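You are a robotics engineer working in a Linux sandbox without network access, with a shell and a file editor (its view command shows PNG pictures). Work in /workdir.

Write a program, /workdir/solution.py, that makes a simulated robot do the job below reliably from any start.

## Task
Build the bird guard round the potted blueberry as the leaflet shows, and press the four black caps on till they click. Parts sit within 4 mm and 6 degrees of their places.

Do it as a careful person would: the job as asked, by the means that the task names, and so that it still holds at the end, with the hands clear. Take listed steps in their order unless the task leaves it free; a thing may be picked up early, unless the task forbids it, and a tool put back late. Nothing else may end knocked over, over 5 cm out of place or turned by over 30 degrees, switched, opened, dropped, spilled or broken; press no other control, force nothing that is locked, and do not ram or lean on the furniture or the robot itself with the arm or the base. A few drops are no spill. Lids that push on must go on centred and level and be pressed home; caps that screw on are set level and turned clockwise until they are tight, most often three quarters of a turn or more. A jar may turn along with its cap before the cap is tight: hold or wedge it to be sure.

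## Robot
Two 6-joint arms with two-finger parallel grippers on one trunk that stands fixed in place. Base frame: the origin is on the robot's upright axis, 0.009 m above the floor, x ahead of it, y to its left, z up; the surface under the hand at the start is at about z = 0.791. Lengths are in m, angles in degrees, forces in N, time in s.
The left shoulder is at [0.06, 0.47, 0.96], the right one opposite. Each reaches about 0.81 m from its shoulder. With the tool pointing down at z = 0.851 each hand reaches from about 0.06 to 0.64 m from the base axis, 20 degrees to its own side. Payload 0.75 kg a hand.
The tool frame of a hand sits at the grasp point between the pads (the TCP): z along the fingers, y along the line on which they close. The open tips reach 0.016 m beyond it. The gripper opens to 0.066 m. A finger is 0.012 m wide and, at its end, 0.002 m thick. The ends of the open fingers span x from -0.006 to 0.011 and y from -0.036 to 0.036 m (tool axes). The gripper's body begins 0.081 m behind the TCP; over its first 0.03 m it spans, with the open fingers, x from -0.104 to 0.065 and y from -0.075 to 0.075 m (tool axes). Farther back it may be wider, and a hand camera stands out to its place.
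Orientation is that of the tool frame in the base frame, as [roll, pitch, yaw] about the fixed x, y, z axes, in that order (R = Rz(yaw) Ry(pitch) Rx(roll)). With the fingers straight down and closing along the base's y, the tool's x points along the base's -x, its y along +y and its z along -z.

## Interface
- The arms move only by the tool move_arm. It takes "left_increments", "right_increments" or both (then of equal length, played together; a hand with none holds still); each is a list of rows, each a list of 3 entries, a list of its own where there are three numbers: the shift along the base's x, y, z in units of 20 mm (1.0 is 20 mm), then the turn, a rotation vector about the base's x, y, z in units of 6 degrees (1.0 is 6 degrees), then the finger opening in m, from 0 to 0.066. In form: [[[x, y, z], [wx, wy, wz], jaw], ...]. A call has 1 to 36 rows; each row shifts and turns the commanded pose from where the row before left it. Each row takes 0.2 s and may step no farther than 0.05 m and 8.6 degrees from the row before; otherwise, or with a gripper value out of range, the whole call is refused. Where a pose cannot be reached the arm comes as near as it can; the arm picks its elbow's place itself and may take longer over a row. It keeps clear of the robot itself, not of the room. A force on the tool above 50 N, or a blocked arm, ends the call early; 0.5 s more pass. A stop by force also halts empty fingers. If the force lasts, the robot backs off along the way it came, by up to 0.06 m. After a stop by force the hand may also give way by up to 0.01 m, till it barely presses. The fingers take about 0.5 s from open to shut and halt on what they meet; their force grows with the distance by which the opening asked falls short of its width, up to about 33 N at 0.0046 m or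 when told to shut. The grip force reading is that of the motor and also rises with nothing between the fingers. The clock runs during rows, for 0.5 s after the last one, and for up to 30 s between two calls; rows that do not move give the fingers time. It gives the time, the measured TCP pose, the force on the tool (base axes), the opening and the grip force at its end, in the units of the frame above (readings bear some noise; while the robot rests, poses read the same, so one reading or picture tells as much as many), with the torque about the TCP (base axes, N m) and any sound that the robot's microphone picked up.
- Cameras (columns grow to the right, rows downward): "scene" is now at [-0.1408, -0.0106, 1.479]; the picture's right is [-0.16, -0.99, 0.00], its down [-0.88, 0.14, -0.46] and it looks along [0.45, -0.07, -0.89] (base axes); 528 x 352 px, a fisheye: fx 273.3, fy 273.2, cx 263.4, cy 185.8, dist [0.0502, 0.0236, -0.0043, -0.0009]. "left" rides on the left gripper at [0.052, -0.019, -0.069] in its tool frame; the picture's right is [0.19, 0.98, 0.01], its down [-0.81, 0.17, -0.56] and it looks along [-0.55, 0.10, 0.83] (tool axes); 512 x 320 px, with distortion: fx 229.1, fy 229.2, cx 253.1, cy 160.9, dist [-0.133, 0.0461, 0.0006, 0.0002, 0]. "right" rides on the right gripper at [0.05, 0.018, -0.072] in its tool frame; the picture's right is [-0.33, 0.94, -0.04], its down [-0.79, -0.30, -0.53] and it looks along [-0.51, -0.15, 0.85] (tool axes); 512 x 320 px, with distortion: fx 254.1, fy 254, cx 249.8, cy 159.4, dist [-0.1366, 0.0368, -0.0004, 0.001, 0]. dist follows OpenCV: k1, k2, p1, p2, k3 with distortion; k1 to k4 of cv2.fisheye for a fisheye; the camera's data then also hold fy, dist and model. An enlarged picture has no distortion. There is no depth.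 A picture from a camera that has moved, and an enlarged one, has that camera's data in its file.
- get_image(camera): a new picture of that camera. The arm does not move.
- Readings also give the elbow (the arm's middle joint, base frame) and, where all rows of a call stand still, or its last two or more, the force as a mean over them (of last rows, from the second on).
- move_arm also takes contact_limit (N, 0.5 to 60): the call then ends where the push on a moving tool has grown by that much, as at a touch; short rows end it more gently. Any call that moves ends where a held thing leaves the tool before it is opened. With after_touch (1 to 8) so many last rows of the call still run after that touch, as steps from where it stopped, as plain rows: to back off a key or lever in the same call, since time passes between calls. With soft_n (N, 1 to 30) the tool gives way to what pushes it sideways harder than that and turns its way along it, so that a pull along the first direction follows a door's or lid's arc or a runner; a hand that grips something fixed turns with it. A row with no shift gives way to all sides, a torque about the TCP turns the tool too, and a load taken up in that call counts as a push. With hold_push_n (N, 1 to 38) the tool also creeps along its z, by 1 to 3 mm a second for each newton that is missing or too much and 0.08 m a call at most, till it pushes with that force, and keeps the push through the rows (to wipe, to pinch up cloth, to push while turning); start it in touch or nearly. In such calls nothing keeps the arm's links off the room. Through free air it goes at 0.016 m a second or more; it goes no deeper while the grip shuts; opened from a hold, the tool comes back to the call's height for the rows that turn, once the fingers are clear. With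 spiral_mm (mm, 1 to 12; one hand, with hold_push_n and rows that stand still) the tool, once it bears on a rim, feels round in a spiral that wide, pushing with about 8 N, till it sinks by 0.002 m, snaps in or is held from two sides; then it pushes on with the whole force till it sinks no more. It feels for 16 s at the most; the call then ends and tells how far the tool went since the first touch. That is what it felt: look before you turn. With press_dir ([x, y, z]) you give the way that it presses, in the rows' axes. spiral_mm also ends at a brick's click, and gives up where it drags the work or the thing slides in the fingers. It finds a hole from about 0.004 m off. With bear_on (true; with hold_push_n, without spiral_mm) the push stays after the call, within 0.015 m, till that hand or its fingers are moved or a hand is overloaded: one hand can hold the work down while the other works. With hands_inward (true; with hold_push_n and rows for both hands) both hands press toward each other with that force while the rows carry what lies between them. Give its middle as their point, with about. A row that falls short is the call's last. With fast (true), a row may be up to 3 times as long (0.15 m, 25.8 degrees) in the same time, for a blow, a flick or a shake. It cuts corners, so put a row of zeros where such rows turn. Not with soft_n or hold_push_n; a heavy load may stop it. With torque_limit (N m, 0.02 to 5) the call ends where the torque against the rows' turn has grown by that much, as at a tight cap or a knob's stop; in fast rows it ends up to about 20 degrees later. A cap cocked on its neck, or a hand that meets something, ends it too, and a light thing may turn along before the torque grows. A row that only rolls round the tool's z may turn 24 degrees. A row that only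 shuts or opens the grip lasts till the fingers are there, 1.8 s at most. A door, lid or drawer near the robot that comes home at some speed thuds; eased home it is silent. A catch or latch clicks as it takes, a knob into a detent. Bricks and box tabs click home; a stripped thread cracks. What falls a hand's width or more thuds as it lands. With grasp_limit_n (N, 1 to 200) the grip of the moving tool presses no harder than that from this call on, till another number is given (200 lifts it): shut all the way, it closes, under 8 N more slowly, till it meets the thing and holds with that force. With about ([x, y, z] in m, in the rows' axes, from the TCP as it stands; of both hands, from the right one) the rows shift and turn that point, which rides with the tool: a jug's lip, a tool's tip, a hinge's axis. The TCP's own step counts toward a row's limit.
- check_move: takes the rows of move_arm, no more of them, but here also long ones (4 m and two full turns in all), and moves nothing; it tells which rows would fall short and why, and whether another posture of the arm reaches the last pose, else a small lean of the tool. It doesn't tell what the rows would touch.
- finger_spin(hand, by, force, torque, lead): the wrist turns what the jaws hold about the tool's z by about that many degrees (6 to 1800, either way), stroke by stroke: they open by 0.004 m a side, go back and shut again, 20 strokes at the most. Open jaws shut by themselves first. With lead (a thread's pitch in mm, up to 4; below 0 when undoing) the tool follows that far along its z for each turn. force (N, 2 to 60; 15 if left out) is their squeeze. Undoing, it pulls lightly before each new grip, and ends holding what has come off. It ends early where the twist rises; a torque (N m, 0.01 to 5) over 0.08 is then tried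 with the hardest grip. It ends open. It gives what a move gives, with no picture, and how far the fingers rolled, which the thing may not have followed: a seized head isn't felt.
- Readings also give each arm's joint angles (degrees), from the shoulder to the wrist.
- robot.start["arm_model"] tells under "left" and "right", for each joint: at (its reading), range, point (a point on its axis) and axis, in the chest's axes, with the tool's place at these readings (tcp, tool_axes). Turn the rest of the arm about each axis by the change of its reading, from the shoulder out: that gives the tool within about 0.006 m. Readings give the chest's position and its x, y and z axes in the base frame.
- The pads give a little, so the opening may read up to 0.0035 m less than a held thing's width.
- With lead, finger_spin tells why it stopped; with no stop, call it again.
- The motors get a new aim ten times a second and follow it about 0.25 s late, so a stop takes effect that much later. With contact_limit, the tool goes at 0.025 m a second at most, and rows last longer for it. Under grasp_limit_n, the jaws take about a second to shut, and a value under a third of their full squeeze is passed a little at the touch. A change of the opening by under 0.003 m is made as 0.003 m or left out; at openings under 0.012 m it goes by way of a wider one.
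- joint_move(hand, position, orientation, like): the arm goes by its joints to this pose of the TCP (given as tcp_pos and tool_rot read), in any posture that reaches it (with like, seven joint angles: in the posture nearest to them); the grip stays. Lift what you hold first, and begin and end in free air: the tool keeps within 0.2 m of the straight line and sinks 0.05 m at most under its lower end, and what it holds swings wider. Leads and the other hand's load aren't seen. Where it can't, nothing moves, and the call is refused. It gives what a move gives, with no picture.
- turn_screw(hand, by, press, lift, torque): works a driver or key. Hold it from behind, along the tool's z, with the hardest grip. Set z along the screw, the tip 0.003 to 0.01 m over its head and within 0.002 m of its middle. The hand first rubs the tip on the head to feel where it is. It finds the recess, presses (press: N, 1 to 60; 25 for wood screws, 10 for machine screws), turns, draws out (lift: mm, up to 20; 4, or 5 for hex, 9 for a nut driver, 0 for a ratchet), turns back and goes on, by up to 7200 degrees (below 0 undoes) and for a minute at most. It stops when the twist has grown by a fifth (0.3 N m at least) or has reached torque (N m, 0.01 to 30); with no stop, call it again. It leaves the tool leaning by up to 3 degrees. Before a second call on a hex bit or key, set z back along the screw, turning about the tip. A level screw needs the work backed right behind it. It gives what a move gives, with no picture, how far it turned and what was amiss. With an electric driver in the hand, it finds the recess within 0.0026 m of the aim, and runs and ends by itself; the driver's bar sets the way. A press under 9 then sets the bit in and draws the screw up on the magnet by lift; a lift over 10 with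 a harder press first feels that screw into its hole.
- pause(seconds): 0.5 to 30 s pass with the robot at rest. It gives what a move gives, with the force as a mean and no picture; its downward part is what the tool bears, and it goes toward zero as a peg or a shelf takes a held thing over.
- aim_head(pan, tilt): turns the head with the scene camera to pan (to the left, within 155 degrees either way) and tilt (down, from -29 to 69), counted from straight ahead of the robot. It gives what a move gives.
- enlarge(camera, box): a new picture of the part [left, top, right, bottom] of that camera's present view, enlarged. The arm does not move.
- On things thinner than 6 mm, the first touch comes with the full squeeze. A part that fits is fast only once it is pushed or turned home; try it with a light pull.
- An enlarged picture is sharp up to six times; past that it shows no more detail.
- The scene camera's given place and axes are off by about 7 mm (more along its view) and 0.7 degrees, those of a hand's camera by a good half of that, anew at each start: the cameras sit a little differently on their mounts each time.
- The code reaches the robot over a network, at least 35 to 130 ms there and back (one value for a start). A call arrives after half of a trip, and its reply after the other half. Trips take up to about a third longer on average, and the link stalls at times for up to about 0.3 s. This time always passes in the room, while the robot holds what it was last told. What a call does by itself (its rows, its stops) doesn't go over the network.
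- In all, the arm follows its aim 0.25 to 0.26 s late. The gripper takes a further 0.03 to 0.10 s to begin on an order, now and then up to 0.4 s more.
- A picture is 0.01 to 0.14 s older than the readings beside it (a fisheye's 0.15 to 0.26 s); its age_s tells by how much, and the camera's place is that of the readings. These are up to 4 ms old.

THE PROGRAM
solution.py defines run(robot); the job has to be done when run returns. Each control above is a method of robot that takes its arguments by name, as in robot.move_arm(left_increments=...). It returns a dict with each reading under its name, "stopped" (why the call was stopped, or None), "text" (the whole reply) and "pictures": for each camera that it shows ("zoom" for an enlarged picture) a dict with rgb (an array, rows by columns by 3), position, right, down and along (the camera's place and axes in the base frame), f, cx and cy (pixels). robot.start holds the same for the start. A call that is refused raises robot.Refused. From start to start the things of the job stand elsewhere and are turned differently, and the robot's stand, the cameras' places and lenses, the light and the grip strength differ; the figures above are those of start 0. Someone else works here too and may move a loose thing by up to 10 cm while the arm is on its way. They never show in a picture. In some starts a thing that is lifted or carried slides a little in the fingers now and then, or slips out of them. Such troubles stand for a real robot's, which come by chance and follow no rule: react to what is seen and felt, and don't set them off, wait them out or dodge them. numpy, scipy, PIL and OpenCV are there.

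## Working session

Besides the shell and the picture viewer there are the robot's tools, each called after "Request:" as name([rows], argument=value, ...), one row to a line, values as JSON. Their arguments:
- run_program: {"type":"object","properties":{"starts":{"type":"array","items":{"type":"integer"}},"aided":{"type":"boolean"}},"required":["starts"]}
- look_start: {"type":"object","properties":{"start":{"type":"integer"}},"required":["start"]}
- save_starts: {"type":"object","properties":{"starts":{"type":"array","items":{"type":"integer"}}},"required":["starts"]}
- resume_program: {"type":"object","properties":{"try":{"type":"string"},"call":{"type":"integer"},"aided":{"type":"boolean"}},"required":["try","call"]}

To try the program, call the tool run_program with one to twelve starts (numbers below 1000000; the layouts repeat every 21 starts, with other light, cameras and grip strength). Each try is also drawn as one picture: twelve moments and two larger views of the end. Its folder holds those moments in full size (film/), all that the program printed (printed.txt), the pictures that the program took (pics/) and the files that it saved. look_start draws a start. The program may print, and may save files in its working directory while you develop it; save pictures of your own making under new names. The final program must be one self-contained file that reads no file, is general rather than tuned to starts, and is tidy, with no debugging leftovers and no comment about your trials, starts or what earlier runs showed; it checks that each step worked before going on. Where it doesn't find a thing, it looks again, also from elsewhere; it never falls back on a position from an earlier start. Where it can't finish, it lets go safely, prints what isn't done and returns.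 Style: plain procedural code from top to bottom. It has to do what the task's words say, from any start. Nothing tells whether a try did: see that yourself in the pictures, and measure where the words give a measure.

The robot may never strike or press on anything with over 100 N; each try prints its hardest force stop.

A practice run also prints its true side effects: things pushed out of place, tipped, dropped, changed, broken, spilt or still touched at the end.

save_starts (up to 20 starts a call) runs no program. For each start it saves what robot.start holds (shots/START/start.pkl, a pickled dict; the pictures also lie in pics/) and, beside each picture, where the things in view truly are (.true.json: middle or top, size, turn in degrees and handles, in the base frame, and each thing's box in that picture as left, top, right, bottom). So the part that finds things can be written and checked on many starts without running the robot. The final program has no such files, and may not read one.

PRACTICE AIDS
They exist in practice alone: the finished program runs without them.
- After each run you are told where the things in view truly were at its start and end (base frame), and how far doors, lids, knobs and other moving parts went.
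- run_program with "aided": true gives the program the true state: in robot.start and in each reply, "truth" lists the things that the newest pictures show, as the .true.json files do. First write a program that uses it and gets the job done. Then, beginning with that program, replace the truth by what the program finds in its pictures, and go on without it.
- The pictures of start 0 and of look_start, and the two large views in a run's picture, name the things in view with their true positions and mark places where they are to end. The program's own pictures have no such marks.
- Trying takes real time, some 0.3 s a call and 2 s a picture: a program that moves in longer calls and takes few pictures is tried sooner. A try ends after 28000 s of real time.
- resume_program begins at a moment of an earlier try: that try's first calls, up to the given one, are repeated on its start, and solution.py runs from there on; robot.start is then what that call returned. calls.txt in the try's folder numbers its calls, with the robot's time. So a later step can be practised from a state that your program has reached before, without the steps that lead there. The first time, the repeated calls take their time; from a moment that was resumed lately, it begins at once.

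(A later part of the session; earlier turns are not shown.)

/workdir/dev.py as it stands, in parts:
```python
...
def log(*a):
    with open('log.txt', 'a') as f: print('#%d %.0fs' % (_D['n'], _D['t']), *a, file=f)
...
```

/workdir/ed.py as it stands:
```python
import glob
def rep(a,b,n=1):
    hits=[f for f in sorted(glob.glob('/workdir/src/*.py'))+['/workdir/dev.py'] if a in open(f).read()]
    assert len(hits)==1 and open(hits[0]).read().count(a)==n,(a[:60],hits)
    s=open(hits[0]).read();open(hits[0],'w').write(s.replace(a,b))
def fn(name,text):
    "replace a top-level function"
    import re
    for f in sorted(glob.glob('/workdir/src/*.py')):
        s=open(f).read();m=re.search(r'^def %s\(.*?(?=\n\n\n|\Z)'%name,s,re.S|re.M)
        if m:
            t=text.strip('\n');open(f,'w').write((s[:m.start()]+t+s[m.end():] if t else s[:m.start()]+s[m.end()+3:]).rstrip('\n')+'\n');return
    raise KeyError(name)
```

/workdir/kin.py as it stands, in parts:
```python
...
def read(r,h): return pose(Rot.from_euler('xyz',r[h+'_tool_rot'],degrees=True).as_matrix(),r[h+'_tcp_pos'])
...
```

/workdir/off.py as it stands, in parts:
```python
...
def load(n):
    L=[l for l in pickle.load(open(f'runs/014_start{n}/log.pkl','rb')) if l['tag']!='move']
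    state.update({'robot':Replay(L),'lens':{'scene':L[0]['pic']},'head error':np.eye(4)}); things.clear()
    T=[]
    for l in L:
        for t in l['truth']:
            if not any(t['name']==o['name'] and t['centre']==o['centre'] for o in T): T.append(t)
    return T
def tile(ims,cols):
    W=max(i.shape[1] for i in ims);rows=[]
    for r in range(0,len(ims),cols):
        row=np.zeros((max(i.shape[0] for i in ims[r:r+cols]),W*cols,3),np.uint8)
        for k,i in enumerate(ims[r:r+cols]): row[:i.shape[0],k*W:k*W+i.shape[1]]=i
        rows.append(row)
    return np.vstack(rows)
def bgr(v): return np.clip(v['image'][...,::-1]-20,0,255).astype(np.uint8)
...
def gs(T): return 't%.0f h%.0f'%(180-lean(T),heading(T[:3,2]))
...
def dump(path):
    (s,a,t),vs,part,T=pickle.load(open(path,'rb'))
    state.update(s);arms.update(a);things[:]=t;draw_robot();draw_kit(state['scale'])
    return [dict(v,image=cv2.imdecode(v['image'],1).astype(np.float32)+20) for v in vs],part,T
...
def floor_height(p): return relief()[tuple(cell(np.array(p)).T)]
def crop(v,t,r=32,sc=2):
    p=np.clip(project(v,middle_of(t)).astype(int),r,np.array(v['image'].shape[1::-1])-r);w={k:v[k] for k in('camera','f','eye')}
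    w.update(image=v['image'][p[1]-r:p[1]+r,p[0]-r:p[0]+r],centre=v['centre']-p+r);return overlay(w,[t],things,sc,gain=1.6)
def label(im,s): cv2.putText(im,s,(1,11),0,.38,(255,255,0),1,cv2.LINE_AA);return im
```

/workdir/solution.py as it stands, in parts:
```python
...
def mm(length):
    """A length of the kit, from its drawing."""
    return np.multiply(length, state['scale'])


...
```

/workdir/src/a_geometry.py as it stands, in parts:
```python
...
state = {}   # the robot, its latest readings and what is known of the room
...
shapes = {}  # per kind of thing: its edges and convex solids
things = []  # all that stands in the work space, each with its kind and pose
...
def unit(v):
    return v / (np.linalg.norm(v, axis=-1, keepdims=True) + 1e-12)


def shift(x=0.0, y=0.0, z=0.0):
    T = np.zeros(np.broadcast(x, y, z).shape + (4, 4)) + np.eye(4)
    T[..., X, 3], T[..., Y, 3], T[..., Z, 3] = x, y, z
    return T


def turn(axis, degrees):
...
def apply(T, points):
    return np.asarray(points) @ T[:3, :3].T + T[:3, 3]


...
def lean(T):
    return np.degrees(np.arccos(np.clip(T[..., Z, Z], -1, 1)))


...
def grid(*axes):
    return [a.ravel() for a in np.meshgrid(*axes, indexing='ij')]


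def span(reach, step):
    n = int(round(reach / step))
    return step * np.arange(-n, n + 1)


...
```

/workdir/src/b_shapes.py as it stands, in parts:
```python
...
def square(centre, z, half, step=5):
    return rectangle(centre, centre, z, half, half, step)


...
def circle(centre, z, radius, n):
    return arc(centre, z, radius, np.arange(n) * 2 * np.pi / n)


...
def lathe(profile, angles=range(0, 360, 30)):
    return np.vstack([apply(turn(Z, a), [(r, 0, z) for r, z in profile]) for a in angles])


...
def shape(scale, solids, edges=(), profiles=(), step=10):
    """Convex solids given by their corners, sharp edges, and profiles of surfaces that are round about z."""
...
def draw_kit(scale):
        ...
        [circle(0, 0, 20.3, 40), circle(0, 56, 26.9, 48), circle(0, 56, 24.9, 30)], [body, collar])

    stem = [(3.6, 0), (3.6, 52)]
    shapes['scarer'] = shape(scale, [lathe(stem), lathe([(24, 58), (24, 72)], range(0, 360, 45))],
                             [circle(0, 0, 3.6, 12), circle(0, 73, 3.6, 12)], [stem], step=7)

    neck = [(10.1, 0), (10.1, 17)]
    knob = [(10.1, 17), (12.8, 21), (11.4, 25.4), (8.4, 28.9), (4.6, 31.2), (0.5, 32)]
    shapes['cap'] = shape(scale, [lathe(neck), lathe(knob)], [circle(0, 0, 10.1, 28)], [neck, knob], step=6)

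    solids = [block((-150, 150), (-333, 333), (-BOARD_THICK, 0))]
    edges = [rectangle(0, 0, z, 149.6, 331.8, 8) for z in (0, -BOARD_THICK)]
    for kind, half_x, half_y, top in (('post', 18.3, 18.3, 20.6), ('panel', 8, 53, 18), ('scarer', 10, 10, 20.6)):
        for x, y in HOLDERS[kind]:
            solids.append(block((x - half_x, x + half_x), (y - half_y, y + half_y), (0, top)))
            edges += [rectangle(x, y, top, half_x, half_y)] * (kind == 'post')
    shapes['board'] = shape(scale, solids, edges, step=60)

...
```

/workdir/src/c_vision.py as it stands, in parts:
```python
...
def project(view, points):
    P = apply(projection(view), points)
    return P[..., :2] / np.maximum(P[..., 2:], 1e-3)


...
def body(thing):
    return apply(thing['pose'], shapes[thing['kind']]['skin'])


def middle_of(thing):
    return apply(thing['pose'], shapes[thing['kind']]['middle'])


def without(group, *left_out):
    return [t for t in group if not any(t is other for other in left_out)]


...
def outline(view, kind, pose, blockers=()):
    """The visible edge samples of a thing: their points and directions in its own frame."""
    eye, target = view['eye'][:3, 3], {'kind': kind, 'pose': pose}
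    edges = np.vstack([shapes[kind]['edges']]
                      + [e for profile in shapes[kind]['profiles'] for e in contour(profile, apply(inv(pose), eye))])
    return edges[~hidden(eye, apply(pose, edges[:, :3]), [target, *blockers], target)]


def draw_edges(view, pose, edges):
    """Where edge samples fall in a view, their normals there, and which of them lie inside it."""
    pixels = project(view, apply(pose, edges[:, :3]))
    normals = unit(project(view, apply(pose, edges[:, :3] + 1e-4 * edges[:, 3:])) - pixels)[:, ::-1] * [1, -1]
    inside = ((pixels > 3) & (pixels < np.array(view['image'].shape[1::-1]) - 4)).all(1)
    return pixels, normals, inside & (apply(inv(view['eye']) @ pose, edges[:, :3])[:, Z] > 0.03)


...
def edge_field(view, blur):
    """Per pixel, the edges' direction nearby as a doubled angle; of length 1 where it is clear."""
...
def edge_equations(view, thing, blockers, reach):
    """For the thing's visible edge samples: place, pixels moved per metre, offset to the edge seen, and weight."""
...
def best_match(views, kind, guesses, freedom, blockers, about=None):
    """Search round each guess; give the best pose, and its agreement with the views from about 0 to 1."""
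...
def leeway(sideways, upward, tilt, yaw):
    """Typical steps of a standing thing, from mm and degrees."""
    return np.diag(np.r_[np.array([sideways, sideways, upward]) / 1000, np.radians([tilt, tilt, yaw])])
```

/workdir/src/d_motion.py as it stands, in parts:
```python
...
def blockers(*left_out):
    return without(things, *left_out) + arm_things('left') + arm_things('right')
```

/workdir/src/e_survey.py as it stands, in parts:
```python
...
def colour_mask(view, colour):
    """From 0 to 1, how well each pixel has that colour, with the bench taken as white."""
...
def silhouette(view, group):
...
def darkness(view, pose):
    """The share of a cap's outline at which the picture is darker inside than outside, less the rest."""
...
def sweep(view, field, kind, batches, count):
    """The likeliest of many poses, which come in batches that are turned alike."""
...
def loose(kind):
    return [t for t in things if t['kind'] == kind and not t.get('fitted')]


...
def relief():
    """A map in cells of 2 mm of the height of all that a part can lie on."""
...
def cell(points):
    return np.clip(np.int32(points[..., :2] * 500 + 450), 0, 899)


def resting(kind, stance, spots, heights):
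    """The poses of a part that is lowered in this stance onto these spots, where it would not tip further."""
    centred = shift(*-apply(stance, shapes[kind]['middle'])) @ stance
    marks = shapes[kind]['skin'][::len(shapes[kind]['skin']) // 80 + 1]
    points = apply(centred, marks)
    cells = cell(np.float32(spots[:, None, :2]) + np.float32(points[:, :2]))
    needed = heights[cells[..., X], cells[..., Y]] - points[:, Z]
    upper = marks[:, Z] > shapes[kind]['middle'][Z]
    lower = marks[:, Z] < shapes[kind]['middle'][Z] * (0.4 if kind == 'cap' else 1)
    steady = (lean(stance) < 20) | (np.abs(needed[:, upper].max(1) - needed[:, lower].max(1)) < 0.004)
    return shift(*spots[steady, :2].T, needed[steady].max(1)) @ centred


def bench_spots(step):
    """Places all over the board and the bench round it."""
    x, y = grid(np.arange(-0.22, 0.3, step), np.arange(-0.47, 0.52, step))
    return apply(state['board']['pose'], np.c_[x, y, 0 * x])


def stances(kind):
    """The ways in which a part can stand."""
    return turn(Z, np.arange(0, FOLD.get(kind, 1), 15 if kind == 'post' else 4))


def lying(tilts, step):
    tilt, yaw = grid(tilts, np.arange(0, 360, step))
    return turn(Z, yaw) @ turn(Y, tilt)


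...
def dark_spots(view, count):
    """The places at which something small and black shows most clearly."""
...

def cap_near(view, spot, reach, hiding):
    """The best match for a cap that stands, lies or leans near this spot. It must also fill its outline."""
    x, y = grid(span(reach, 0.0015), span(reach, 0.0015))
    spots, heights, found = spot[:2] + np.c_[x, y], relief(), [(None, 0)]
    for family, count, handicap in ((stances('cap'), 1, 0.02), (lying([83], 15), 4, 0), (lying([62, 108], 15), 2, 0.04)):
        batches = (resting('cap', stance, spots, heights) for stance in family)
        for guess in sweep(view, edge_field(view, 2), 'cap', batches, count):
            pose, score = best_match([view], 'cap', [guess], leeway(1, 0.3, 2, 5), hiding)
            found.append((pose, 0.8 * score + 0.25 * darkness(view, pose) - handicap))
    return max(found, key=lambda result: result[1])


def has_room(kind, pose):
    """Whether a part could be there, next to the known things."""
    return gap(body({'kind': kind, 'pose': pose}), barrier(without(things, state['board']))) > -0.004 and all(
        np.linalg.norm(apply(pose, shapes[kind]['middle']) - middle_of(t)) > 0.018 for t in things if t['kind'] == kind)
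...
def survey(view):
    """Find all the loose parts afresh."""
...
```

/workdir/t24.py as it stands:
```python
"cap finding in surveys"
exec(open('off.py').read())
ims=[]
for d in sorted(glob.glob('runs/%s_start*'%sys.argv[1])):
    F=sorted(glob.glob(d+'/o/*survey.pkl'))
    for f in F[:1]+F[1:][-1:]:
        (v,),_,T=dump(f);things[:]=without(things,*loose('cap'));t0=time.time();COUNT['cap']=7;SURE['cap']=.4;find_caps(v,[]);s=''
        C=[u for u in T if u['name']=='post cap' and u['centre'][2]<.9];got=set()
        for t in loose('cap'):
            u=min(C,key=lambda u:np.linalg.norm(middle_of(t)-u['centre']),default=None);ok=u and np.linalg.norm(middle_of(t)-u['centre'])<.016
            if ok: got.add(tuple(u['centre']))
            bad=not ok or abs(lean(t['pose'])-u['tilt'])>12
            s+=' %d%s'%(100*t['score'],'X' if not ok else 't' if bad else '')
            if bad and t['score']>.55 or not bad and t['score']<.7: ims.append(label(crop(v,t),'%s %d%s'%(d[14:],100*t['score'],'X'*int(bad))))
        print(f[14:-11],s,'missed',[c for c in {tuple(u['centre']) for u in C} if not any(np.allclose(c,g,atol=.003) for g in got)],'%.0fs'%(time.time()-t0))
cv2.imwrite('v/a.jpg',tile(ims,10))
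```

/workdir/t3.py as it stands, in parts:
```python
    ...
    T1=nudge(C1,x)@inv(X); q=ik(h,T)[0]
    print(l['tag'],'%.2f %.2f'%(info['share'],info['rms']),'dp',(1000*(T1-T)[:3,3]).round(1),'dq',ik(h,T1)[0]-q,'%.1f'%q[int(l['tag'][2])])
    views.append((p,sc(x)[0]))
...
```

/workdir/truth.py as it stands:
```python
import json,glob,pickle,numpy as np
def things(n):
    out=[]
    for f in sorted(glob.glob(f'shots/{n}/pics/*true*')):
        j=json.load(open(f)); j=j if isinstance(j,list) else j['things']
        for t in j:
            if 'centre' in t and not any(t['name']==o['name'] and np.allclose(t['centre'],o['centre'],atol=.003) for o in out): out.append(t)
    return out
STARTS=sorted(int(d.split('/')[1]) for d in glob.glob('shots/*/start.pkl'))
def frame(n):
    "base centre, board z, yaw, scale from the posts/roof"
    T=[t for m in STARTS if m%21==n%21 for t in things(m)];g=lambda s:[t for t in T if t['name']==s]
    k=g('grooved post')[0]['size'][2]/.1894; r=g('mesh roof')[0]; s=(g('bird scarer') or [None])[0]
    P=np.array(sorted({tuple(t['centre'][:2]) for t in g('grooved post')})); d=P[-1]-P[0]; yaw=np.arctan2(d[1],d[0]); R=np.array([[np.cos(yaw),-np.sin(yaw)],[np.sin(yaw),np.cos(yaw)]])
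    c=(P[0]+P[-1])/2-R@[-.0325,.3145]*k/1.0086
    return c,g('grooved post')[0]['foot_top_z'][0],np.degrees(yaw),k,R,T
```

View /workdir/v/a.jpg

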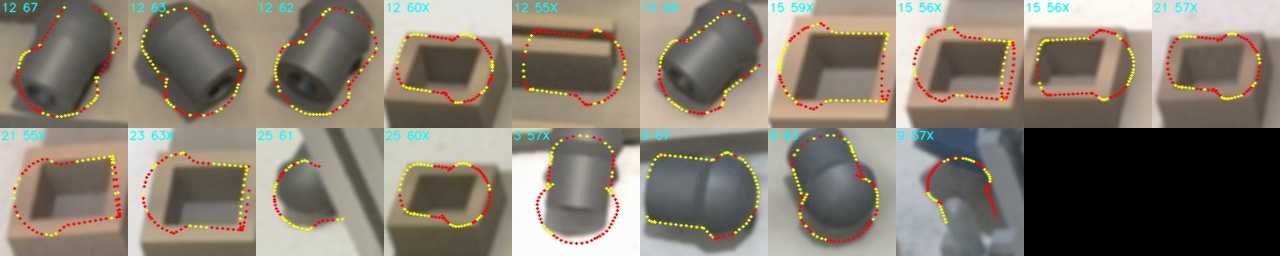

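```bash
cd /workdir && ls runs | tail -30 && ls runs/019_start25 runs/019_start25/o | head -150 | tr '\n' ' '
```

```text
012_start4
012_start5
012_start6
013_start5
014_start0
014_start13
014_start16
014_start18
014_start2
014_start3
014_start33
014_start7
015_start2
015_start4
016_start2
016_start4
017_start0
017_start16
017_start3
017_start5
019_start12
019_start15
019_start16
019_start19
019_start21
019_start23
019_start25
019_start3
019_start5
019_start9
runs/019_start25: cal.pkl calls.pkl calls.txt ck film film.png log.txt o pics printed.txt solution.py  runs/019_start25/o: 0065_survey.jpg 0065_survey.pkl 0068_base.jpg 0068_base.pkl 0081_saucer.jpg 0081_saucer.pkl 0086_saucer.jpg 0086_saucer.pkl 0090_saucer.jpg 0090_saucer.pkl 0094_saucer.jpg 0094_saucer.pkl 0099_saucer.jpg 0099_saucer.pkl 0102_plant.jpg 0102_plant.pkl 0107_plant.jpg 0107_plant.pkl 0113_plant.jpg 0113_plant.pkl 0123_plant.jpg 0123_plant.pkl 0129_plant.jpg 0129_plant.pkl 0132_post.jpg 0132_post.pkl 0143_post.jpg 0143_post.pkl 0148_post.jpg 0148_post.pkl 0154_post.jpg 0154_post.pkl 0160_post.jpg 0160_post.pkl 0163_post.jpg 0163_post.pkl 0169_post.jpg 0169_post.pkl 0174_post.jpg 0174_post.pkl 0184_post.jpg 0184_post.pkl 0190_post.jpg 0190_post.pkl 0196_post.jpg 0196_post.pkl 0199_post.jpg 0199_post.pkl 0207_post.jpg 0207_post.pkl 0213_post.jpg 0213_post.pkl 0223_post.jpg 0223_post.pkl 0229_post.jpg 0229_post.pkl 0232_post.jpg 0232_post.pkl 0238_post.jpg 0238_post.pkl 0243_post.jpg 0243_post.pkl 0248_post.jpg 0248_post.pkl 0253_post.jpg 0253_post.pkl 0257_panel.jpg 0257_panel.pkl 0265_panel.jpg 0265_panel.pkl 0270_panel.jpg 0270_panel.pkl 0277_panel.jpg 0277_panel.pkl 0282_panel.jpg 0282_panel.pkl 0285_panel.jpg 0285_panel.pkl 0291_panel.jpg 0291_panel.pkl 0296_panel.jpg 0296_panel.pkl 0306_panel.jpg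 0306_panel.pkl 0316_panel.jpg 0316_panel.pkl 0322_panel.jpg 0322_panel.pkl 0325_panel.jpg 0325_panel.pkl 0331_panel.jpg 0331_panel.pkl 0337_panel.jpg 0337_panel.pkl 0343_panel.jpg 0343_panel.pkl 0349_panel.jpg 0349_panel.pkl 0353_panel.jpg 0353_panel.pkl 0360_panel.jpg 0360_panel.pkl 0365_panel.jpg 0365_panel.pkl 0371_panel.jpg 0371_panel.pkl 0377_panel.jpg 0377_panel.pkl 0381_roof.jpg 0381_roof.pkl 0389_roof.jpg 0389_roof.pkl 0395_roof.jpg 0395_roof.pkl 0400_roof.jpg 0400_roof.pkl 0406_roof.jpg 0406_roof.pkl 0409_cap.jpg 0409_cap.pkl 0415_cap.jpg 0415_cap.pkl 0421_cap.jpg 0421_cap.pkl 0422_cap.jpg 0430_cap.jpg 0430_cap.pkl 0431_cap.jpg 0441_cap.jpg 0441_cap.pkl 0449_survey.jpg 0449_survey.pkl 0452_cap.jpg 0452_cap.pkl 0461_cap.jpg 0461_cap.pkl 
```

```bash
cd /workdir && cat > t25.py <<'EOF'
"build cap crop dataset from survey dumps"
exec(open('off.py').read())
D=[]
for d in sorted(glob.glob('runs/%s_start*'%sys.argv[1])):
    F=sorted(glob.glob(d+'/o/*survey.pkl'))
    for f in F[:1]+F[1:][-1:]:
        (v,),_,T=dump(f)
        C=[]
        for u in T:
            if u['name']=='post cap' and u['centre'][2]<.9 and not any(np.allclose(u['centre'],c['centre'],atol=.003) for c in C): C.append(u)
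        b=[u for u in T if u['name']=='guard base'][0];off=middle_of(things[0])-b['centre']
        for u in C: D.append((f,np.array(u['centre'])+off,u))
pickle.dump(D,open('caps_%s.pkl'%sys.argv[1],'wb'));print(len(D))
ims=[];last=None
for f,p,u in D:
    if f!=last: (v,),_,T=dump(f);last=f;L=np.log(cv2.blur(v['image'],(3,3))/state['white'])
    c=np.clip(project(v,p).astype(int),40,np.array(v['image'].shape[1::-1])-40);s=np.s_[c[1]-40:c[1]+40,c[0]-40:c[0]+40]
    l=L[s];hue=l[...,0]-l[...,2]
    ims.append(label(np.vstack([(255*(bgr(v)[s]/255.)**.7).astype(np.uint8),np.dstack([np.clip(80+hue*400,0,255).astype(np.uint8)]*3)]),'%s t%d'%(f[14:16],u['tilt'])))
cv2.imwrite('v/a.jpg',tile(ims,17),[1,92])
EOF
python3 t25.py 019
```

```text
Traceback (most recent call last):
  File "/workdir/t25.py", line 11, in <module>
    b=[u for u in T if u['name']=='guard base'][0];off=middle_of(things[0])-b['centre']
      ~~~~~~~~~~~~~~~~~~~~~~~~~~~~~~~~~~~~~~~~~^^^
IndexError: list index out of range
```

View /workdir/v/a.jpg

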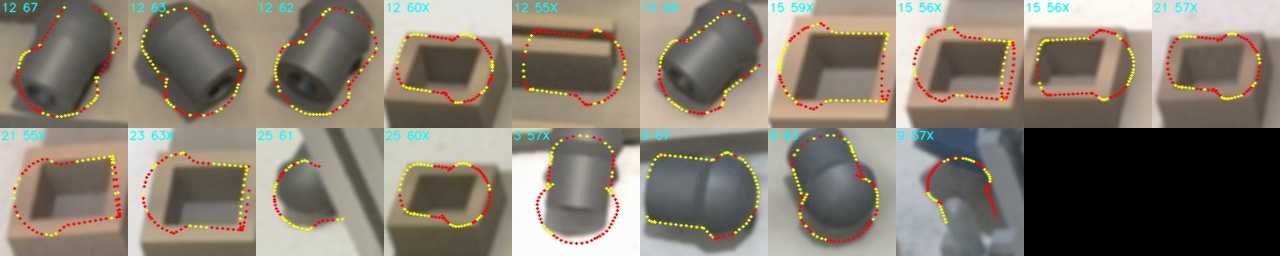

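```bash
cd /workdir && sed -i "s/b=\[u for u in T if u\['name'\]=='guard base'\]\[0\];off=middle_of(things\[0\])-b\['centre'\]/b=[u for u in T if u['name']=='guard base'];off=middle_of(things[0])-b[0]['centre'] if b else off/; s/^D=\[\]/D=[];off=0/" t25.py && python3 t25.py 019
```

```text
44
```

View /workdir/v/a.jpg

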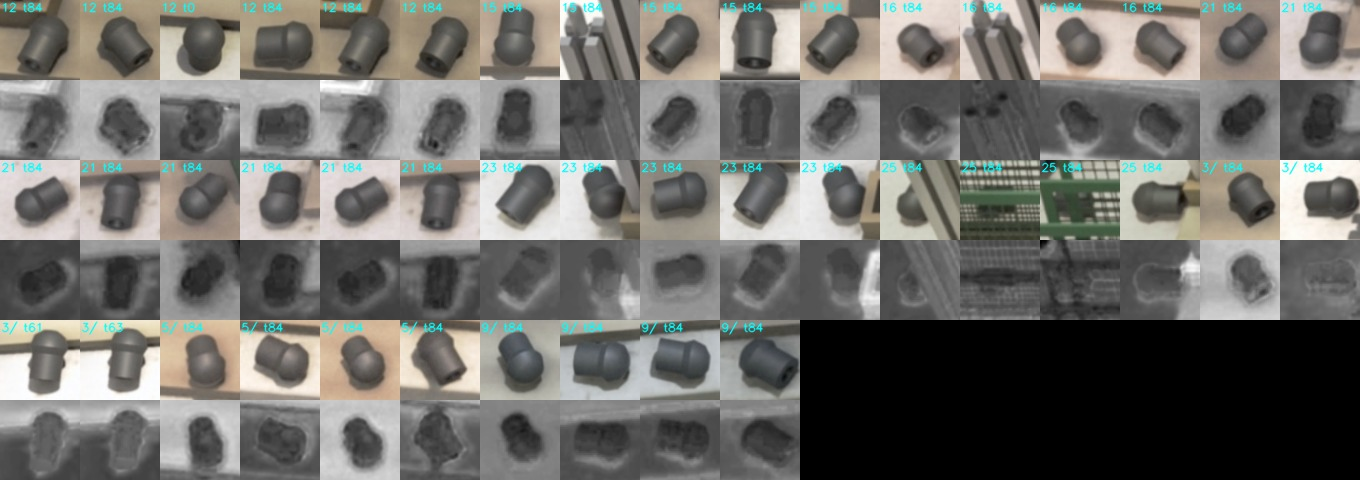

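```bash
cd /workdir && cat > t26.py <<'EOF'
exec(open('off.py').read())
D=pickle.load(open('caps_019.pkl','rb'));ims=[];last=None
print(D[0][2])
for i in map(int,sys.argv[1:]):
    f,p,u=D[i]
    if f!=last: (v,),_,T=dump(f);last=f;things[:]=without(things,*loose('cap'))
    t0=time.time();pose,sc=cap_near(v,p,.012,blockers());t={'kind':'cap','pose':pose}
    print(i,'%.2f'%sc,'lean %.0f'%lean(pose),(middle_of(t)-p)*1000,u['size'],state['scale'],'%.1fs'%(time.time()-t0), 'floor', (middle_of(t)[2]-floor_height(p))*1000)
    ims.append(label(crop(v,t,40,4),'%d %d'%(i,100*sc)))
cv2.imwrite('v/a.jpg',tile(ims,4),[1,92])
EOF
python3 t26.py 0 1 3 9 24 33 34 41
```

```text
{'name': 'post cap', 'centre': [0.329, 0.227, 0.83], 'size': [0.027, 0.027, 0.034], 'yaw': 101.0, 'tilt': 84, 'foot_top_z': [0.813, 0.848]}
0 0.65 lean 83 [-7.81 -5.21  1.46] [0.027, 0.027, 0.034] 0.00106445738429295 0.5s floor 12.263918658228846
1 0.85 lean 83 [-1.43 -2.51  1.48] [0.027, 0.027, 0.034] 0.00106445738429295 0.2s floor 12.281476077829701
3 0.77 lean 83 [-0.84 -3.72  0.5 ] [0.027, 0.027, 0.034] 0.00106445738429295 0.3s floor 12.294792010125843
9 0.88 lean 84 [2.35 3.49 1.47] [0.026, 0.026, 0.033] 0.0010482575503748008 0.4s floor 12.598109684579528
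24 0.91 lean 83 [ 4.78 -2.24  0.3 ] [0.026, 0.026, 0.033] 0.0010245489313483829 0.5s floor 12.259932199961243
33 0.83 lean 84 [ 4.13 -8.36  1.09] [0.026, 0.026, 0.033] 0.0010304178963179479 0.3s floor 12.571753582649613
34 0.59 lean 83 [ 3.34 -4.49 -2.09] [0.026, 0.026, 0.033] 0.0010304178963179479 0.3s floor 14.392871378051563
41 0.67 lean 83 [-0.93 -1.98  2.01] [0.026, 0.026, 0.033] 0.0010397777853119689 0.4s floor 12.475699030661257
```

View /workdir/v/a.jpg

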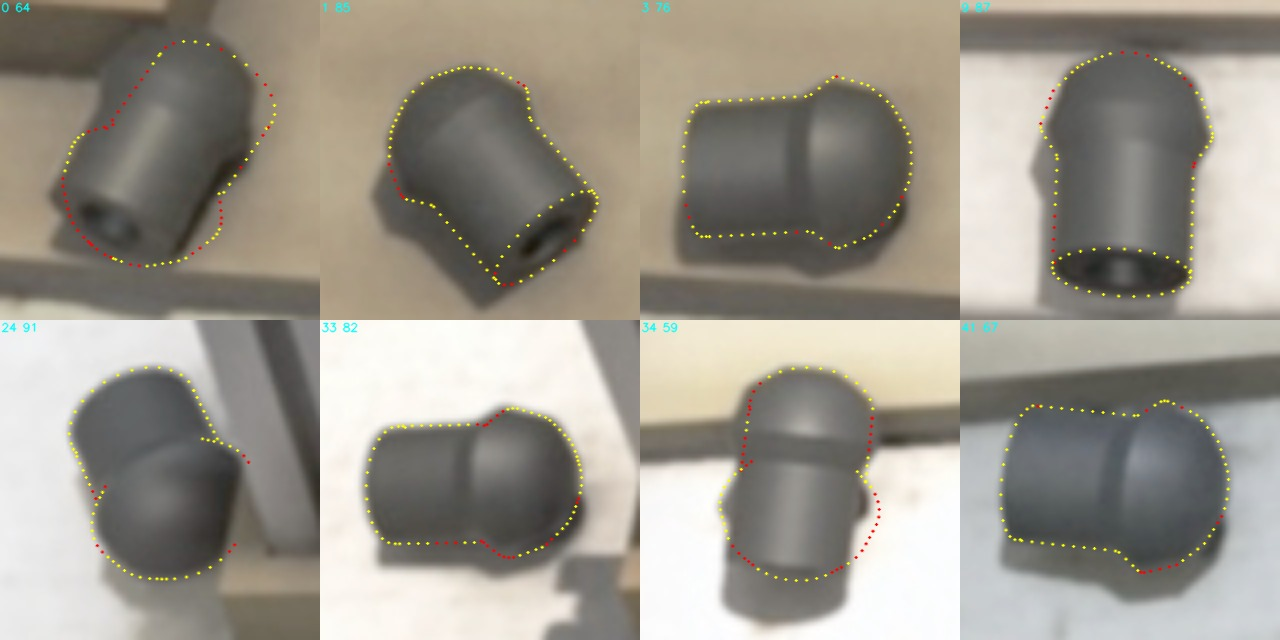

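```bash
cd /workdir && python3 - <<'EOF'
from ed import *
rep("""[circle(0, 0, 10.1, 28)], [neck, knob], step=6)""",
"""
                          [circle(0, 0, 10.1, 28), circle(0, 0, 4.4, 12), circle(0, 17, 10.1, 20)], [neck, knob], step=6)""")
rep("[lathe(neck), lathe(knob)], \n","[lathe(neck), lathe(knob)],\n")
fn('cap_near','''
def cap_near(view, spot, reach, hiding):
    """The best match for a cap that stands, lies or leans near this spot. It must also fill its outline."""
    eye, middle, found = view['eye'][:3, 3], shapes['cap']['middle'], []
    spots = shift(*spot) @ shift(*grid(span(reach, 0.0015), span(reach, 0.0015)))
    for family, count, handicap in ((stances('cap'), 1, 0.02), (lying([83], 15), 4, 0), (lying([62, 108], 15), 2, 0.04)):
        for guess in sweep(view, edge_field(view, 2), 'cap', (spots @ s @ shift(*-middle) for s in family), count):
            pose, score = best_match([view], 'cap', [guess], leeway(1, 0.3, 2, 5), hiding)
            found.append((pose, 0.8 * score + 0.25 * darkness(view, pose) - handicap))
    pose, score = max(found, key=lambda result: result[1])
    along_ray = span(0.03, 0.001)[:, None] * unit(apply(pose, middle) - eye)
    points = body({'kind': 'cap', 'pose': pose}) + along_ray[:, None]
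    free = (points[..., Z] > cv2.erode(relief(), np.ones((3, 3)))[tuple(cell(points).T)].T).all(1)
    return shift(*along_ray[free.argmin()]) @ pose, score
''')
fn('resting','''
def resting(kind, stance, spots, heights):
    """The poses of a part that is lowered in this stance onto these spots."""
    centred = shift(*-apply(stance, shapes[kind]['middle'])) @ stance
    points = apply(centred, shapes[kind]['skin'][::len(shapes[kind]['skin']) // 80 + 1])
    cells = cell(np.float32(spots[:, None, :2]) + np.float32(points[:, :2]))
    return shift(*spots[:, :2].T, (heights[cells[..., X], cells[..., Y]] - points[:, Z]).max(1)) @ centred
''')
EOF
cat > t26.py <<'EOF'
exec(open('off.py').read())
D=pickle.load(open('caps_019.pkl','rb'));ims=[];last=None
for i in map(int,sys.argv[1:] or range(len(D))):
    f,p,u=D[i]
    if f!=last: (v,),_,T=dump(f);last=f;things[:]=without(things,*loose('cap'))
    t0=time.time();pose,sc=cap_near(v,p,.012,blockers());t={'kind':'cap','pose':pose}
    print('%d:%d l%.0f/%d z%.0f'%(i,100*sc,lean(pose),u['tilt'],(middle_of(t)-p)[2]*1000),end='  ')
    ims.append(label(crop(v,t,32,2),'%d %d'%(i,100*sc)))
cv2.imwrite('v/a.jpg',tile(ims,11),[1,92])
EOF
python3 t26.py
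```

```text
0:57 l83/84 z2  1:71 l83/84 z2  2:71 l0/0 z1  3:72 l83/84 z1  4:55 l83/84 z1  5:73 l83/84 z1  6:92 l83/84 z1  7:49 l83/84 z1  8:65 l62/84 z5  9:72 l83/84 z1  10:63 l62/84 z5  11:81 l83/84 z-1  12:56 l83/84 z-1  13:92 l83/84 z-2  14:77 l83/84 z-2  15:88 l83/84 z2  16:87 l83/84 z2  17:81 l83/84 z2  18:64 l84/84 z2  19:81 l83/84 z2  20:86 l83/84 z2  21:82 l83/84 z2  22:65 l84/84 z2  23:72 l62/84 z4  24:88 l83/84 z0  25:71 l63/84 z5  26:66 l61/84 z4  27:88 l83/84 z-0  28:56 l62/84 z5  29:11 l83/84 z12  30:66 l83/84 z-1  31:73 l83/84 z22  32:73 l83/84 z0  33:78 l83/84 z1  34:64 l83/61 z-4  35:60 l83/63 z-3  36:80 l83/84 z0  37:86 l83/84 z0  38:84 l83/84 z-0  39:66 l83/84 z0  40:83 l82/84 z2  41:62 l83/84 z2  42:76 l82/84 z2  43:73 l84/84 z2  
```

View /workdir/v/a.jpg

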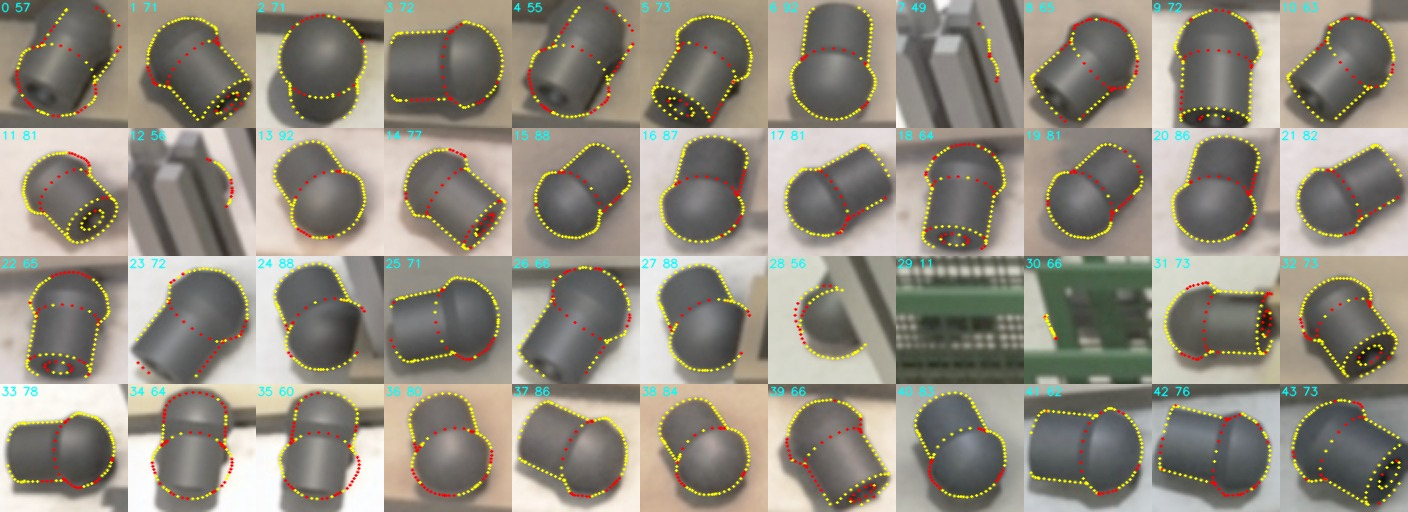

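```bash
cd /workdir && python3 - <<'EOF'
from ed import *
rep("""[lathe(neck), lathe(knob)],
                          [circle(0, 0, 10.1, 28), circle(0, 0, 4.4, 12), circle(0, 17, 10.1, 20)], [neck, knob], step=6)""",
"""[lathe(neck), lathe(knob)], [circle(0, 0, 10.1, 28)], [neck, knob], step=6)""")
EOF
cat > t27.py <<'EOF'
exec(open('off.py').read())
D=pickle.load(open('caps_019.pkl','rb'));ims=[];last=None
for i,tl,yaws in ((0,83,(-45,-30,-15)),(34,62,(-15,0,15)),(23,83,(-45,-30,-15)),(18,83,(-15,0,15))):
    f,p,u=D[i]
    (v,),_,T=dump(f);last=f;things[:]=without(things,*loose('cap'))
    spots = shift(*p) @ shift(*grid(span(.02, 0.0015), span(.02, 0.0015)));m=shapes['cap']['middle'];R=[]
    for g in sweep(v,edge_field(v,2),'cap',(spots@turn(Z,y)@turn(Y,tl)@shift(*-m) for y in yaws),4):
        pose,sc=best_match([v],'cap',[g],leeway(1,.3,2,5),blockers());R.append((sc,darkness(v,pose),pose));print(i,'%.2f %.2f'%R[-1][:2],(apply(pose,m)-p)*1000,gs(pose@turn(X,180)))
    t={'kind':'cap','pose':max(R,key=lambda r:.8*r[0]+.25*r[1])[2]}
    ims.append(label(crop(v,t,40,4),'%d'%(i)))
    pose,sc=cap_near(v,p,.012,blockers());print('  found %.2f dark %.2f'%(sc,darkness(v,pose)),gs(pose@turn(X,180)))
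cv2.imwrite('v/a.jpg',tile(ims,4),[1,92])
EOF
python3 t27.py
```

```text
0 0.65 0.43 [-0.54 -3.24  0.05] t83 h162
0 0.37 0.42 [-4.75 -4.57 -0.02] t83 h137
  found 0.65 dark 0.59 t83 h-18
34 0.39 0.68 [-7.25 -3.48  0.01] t62 h179
34 0.38 -0.46 [-19.86  19.39  -0.02] t62 h178
34 0.47 0.62 [ 5.02 -4.04  0.03] t62 h172
34 0.28 -0.03 [-17.31  -4.23  -0.04] t62 h177
  found 0.65 dark 0.82 t83 h5
23 0.72 0.97 [ 6.19 -2.4   0.03] t83 h150
23 0.53 0.80 [ 4.88 -3.98  0.11] t83 h165
  found 0.84 dark 0.98 t62 h136
18 0.70 0.87 [0.4  0.68 0.04] t84 h177
18 0.39 0.76 [ 0.87 -1.61  0.  ] t83 h-169
  found 0.77 dark 0.87 t84 h177
```

View /workdir/v/a.jpg

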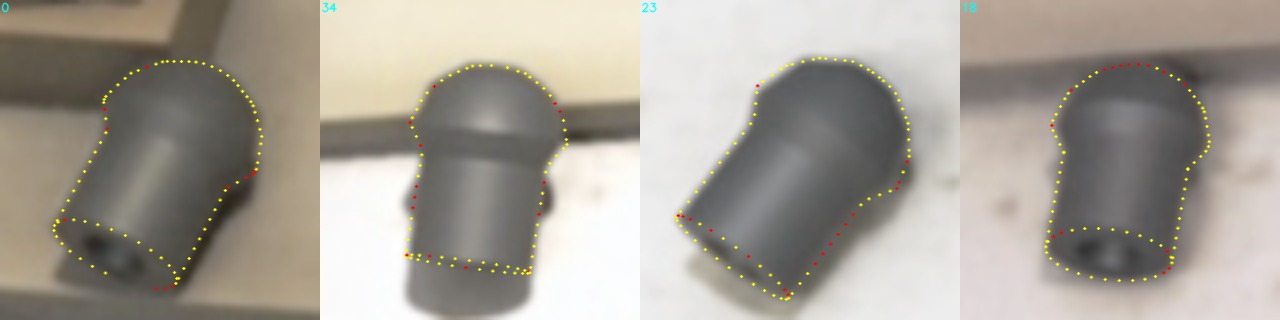

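```bash
cd /workdir && python3 - <<'EOF'
from ed import *
fn('darkness','''
def likeness(view, pose, hiding):
    """Up to 1, how exactly a cap's outline lies on edges, and how much darker the picture is inside it than outside."""
    cap = {'kind': 'cap', 'pose': pose}
    _, _, miss, weight = edge_equations(view, cap, hiding, 2)
    pixels, normals, _ = draw_edges(view, pose, outline(view, 'cap', pose))
    sides = np.float32([pixels + 3 * normals, pixels - 3 * normals])
    rim = np.diff(cv2.remap(silhouette(view, [cap]), sides, None, cv2.INTER_NEAREST).astype(int), axis=0)
    light = np.log(cv2.remap(view['image'], sides, None, cv2.INTER_LINEAR, borderMode=cv2.BORDER_REPLICATE)) @ [2, 0, -1]
    darker = -(rim * np.clip(np.diff(light, axis=0) / 0.2, -1, 1)).sum() / (np.abs(rim).sum() + 1)
    return 0.7 * np.sum(np.sign(weight) * np.exp(-np.square(miss))) / max(len(miss), 25) + 0.3 * darker
''')
rep("found.append((pose, 0.8 * score + 0.25 * darkness(view, pose) - handicap))","found.append((pose, 0.35 * score + 0.65 * likeness(view, pose, hiding) - handicap))")
rep("((stances('cap'), 1, 0.02), (lying([83], 15), 4, 0), (lying([62, 108], 15), 2, 0.04))","((stances('cap'), 1, 0.02), (lying([83], 12), 6, 0), (lying([62, 108], 12), 5, 0.07))")
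rep("sweep(view, edge_field(view, 2), 'cap', (spots @ s","sweep(view, edge_field(view, 1), 'cap', (spots @ s")
EOF
time python3 t26.py
```

```text
0:70 l83/84 z2  1:79 l83/84 z2  2:71 l0/0 z1  3:73 l83/84 z1  4:69 l83/84 z1  5:79 l83/84 z1  6:87 l83/84 z1  7:50 l83/84 z1  8:79 l83/84 z1  9:82 l83/84 z1  10:78 l83/84 z1  11:85 l83/84 z-1  12:35 l83/84 z-1  13:85 l83/84 z-2  14:81 l83/84 z-2  15:84 l83/84 z2  16:79 l83/84 z2  17:80 l83/84 z2  18:74 l84/84 z2  19:79 l83/84 z2  20:80 l83/84 z2  21:80 l82/84 z2  22:74 l84/84 z2  23:76 l83/84 z0  24:84 l83/84 z-0  25:79 l83/84 z0  26:70 l83/84 z0  27:84 l83/84 z-0  28:57 l83/84 z1  29:11 l83/84 z12  30:37 l83/84 z-1  31:77 l83/84 z-1  32:82 l83/84 z0  33:73 l83/84 z1  34:64 l83/61 z-3  35:64 l83/63 z-3  36:70 l83/84 z-0  37:81 l83/84 z-0  38:77 l82/84 z-0  39:74 l83/84 z0  40:83 l83/84 z2  41:74 l83/84 z2  42:80 l83/84 z2  43:82 l84/84 z2  
real	0m25.452s
user	0m46.307s
sys	0m0.323s
```

View /workdir/v/a.jpg

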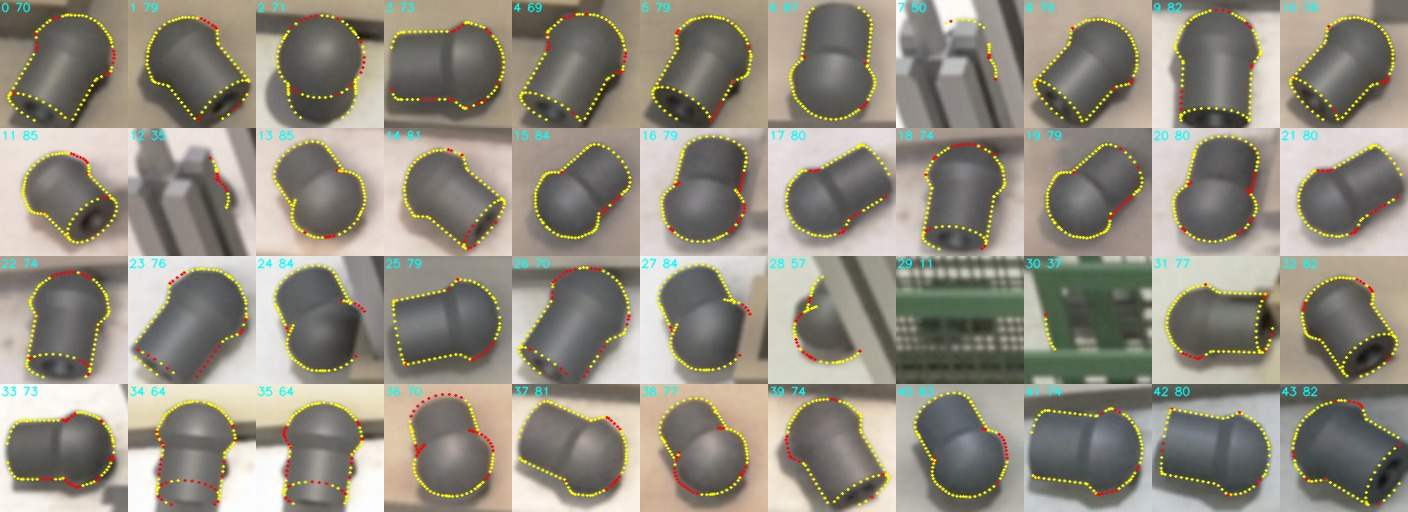

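```bash
cd /workdir && time python3 t24.py 019
```

```text
12/o/0064  72 71 58X 54 53X missed [(0.319, 0.155, 0.831)] 6s
12/o/0725  60X 55 52X 51X 48X missed [(0.329, 0.227, 0.831)] 6s
15/o/0064  87 81 54X 48X missed [(0.223, -0.05, 0.803), (0.535, 0.298, 0.803)] 6s
15/o/0565  59 55X 52X 51X missed [] 6s
16/o/0065  85 79 60 50X 48X missed [(0.573, 0.364, 0.81)] 6s
21/o/0065  86 80 78 72 54X 47X 45X missed [] 6s
21/o/0427  80 80 79 72 53X 47X 46X missed [] 6s
23/o/0064  84 77 72 72 53X 48X 47X missed [] 6s
23/o/0645  83 56X 50X 48X missed [] 6s
25/o/0065  77 60X 56 50X 48X missed [(0.668, 0.246, 0.814), (0.709, 0.319, 0.815)] 6s
25/o/0609  54X 52X 50X missed [] 6s
3/o/0065  82 74 58X 50X 45X 45X missed [(0.34, 0.107, 0.808)] 6s
3/o/0702  51t 50X 50X 46X missed [] 6s
5/o/0066  80 78 71 58 56X missed [] 6s
9/o/0066  81 76 58t 51X 49X 48X 46X missed [(0.272, 0.282, 0.816)] 6s
real	1m31.940s
user	2m58.424s
sys	0m0.304s
```

View /workdir/v/a.jpg

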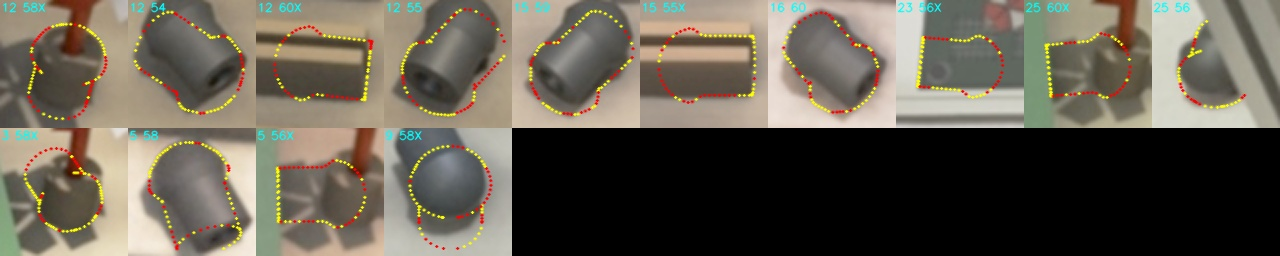

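```bash
cd /workdir && cat > t28.py <<'EOF'
exec(open('off.py').read())
D=pickle.load(open('caps_019.pkl','rb'));ims=[];last=None
for i,(f,p,u) in enumerate(D):
    if f!=last:
        (v,),_,T=dump(f);last=f;things[:]=without(things,*loose('cap'));S=np.array(dark_spots(v,30))
        if i in(0,40):
            m=colour_mask(v,'black')* (1 - silhouette(v, [t for t in blockers() if t['kind'] not in FLAT]));im=(bgr(v)*.8).astype(np.uint8);im[...,2]=np.maximum(im[...,2],m*255)
            for k,c in enumerate(project(v,S)): cv2.putText(im,str(k),tuple(c.astype(int).tolist()),0,.9,(255,255,0),2)
            ims.append(cv2.resize(im,None,fx=.5,fy=.5,interpolation=cv2.INTER_AREA))
    pose,sc=cap_near(v,p,.012,blockers());m=apply(pose,shapes['cap']['middle'])
    d=np.linalg.norm(project(v,S)-project(v,m),axis=1)*np.linalg.norm(m-v['eye'][:3,3])/v['f']
    print('%d:#%d %.0fmm'%(i,d.argmin(),d.min()*1000),end='  ')
cv2.imwrite('v/a.jpg',tile(ims,2),[1,92])
EOF
python3 t28.py
```

```text
0:#9 10mm  1:#14 12mm  2:#2 12mm  3:#13 12mm  4:#5 44mm  5:#24 10mm  6:#3 13mm  7:#23 84mm  8:#2 10mm  9:#7 16mm  10:#26 10mm  11:#29 9mm  12:#13 100mm  13:#17 10mm  14:#15 9mm  15:#2 11mm  16:#0 12mm  17:#1 8mm  18:#3 15mm  19:#8 11mm  20:#1 12mm  21:#5 8mm  22:#6 15mm  23:#3 12mm  24:#1 11mm  25:#6 12mm  26:#14 15mm  27:#0 12mm  28:#0 6mm  29:#29 100mm  30:#2 45mm  31:#3 10mm  32:#12 8mm  33:#9 13mm  34:#21 11mm  35:#15 12mm  36:#9 10mm  37:#3 12mm  38:#8 12mm  39:#7 13mm  40:#13 11mm  41:#9 12mm  42:#4 11mm  43:#17 14mm  
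```

View /workdir/v/a.jpg

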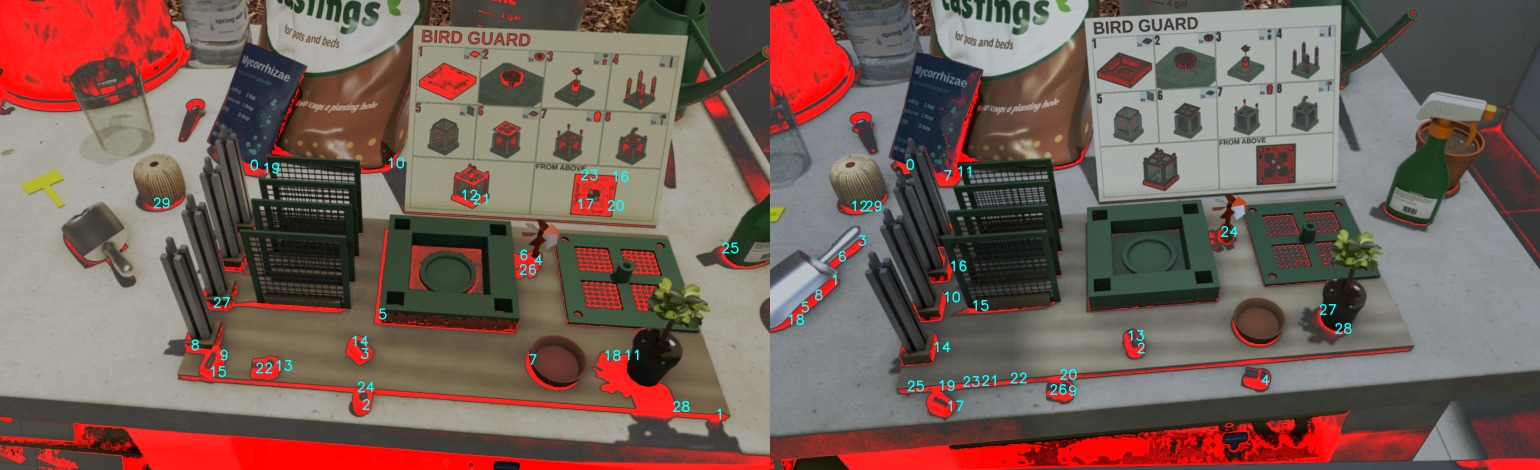

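```bash
cd /workdir && python3 - <<'EOF'
from ed import *
fn('dark_spots','''
def dark_spots(view, count):
    """The places at which something small, round and dark grey shows most clearly."""
    spots = bench_spots(0.003)
    spots[:, Z] = relief()[tuple(cell(spots).T)] + mm(13)
    pixels = project(view, spots).astype(int)
    seen = ((pixels >= 0) & (pixels < view['image'].shape[1::-1])).all(1)
    spots, pixels = spots[seen], pixels[seen]
    size = mm(4) * view['f'] / np.median(np.linalg.norm(spots - view['eye'][:3, 3], axis=1))
    mask = colour_mask(view, 'grey') * (1 - silhouette(view, [t for t in blockers() if t['kind'] not in FLAT]))
    mask = cv2.morphologyEx(mask, cv2.MORPH_OPEN, cv2.getStructuringElement(cv2.MORPH_ELLIPSE, (int(3 * size),) * 2))
    blobs = cv2.GaussianBlur(mask, (0, 0), 1.5 * size) - cv2.GaussianBlur(mask, (0, 0), 4 * size)
    spots, found = spots[np.argsort(-blobs[pixels[:, Y], pixels[:, X]])], []
    while len(spots) and len(found) < count:
        found.append(spots[0])
        spots = spots[np.linalg.norm(spots - spots[0], axis=1) > 0.022]
    return found
''')
EOF
sed -i "s/m=colour_mask(v,'black')/m=colour_mask(v,'grey')/" t28.py; python3 t28.py
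```

```text
0:#17 10mm  1:#12 4mm  2:#7 5mm  3:#19 9mm  4:#19 10mm  5:#6 7mm  6:#20 13mm  7:#2 118mm  8:#22 15mm  9:#4 13mm  10:#10 15mm  11:#1 2mm  12:#16 97mm  13:#2 8mm  14:#3 4mm  15:#22 14mm  16:#8 10mm  17:#3 11mm  18:#16 11mm  19:#20 15mm  20:#5 10mm  21:#1 8mm  22:#11 11mm  23:#3 9mm  24:#0 5mm  25:#5 87mm  26:#5 11mm  27:#0 5mm  28:#0 7mm  29:#2 128mm  30:#2 52mm  31:#5 5mm  32:#2 2mm  33:#7 11mm  34:#6 1mm  35:#4 3mm  36:#7 9mm  37:#11 9mm  38:#8 9mm  39:#28 11mm  40:#1 8mm  41:#10 10mm  42:#5 11mm  43:#17 9mm  
```

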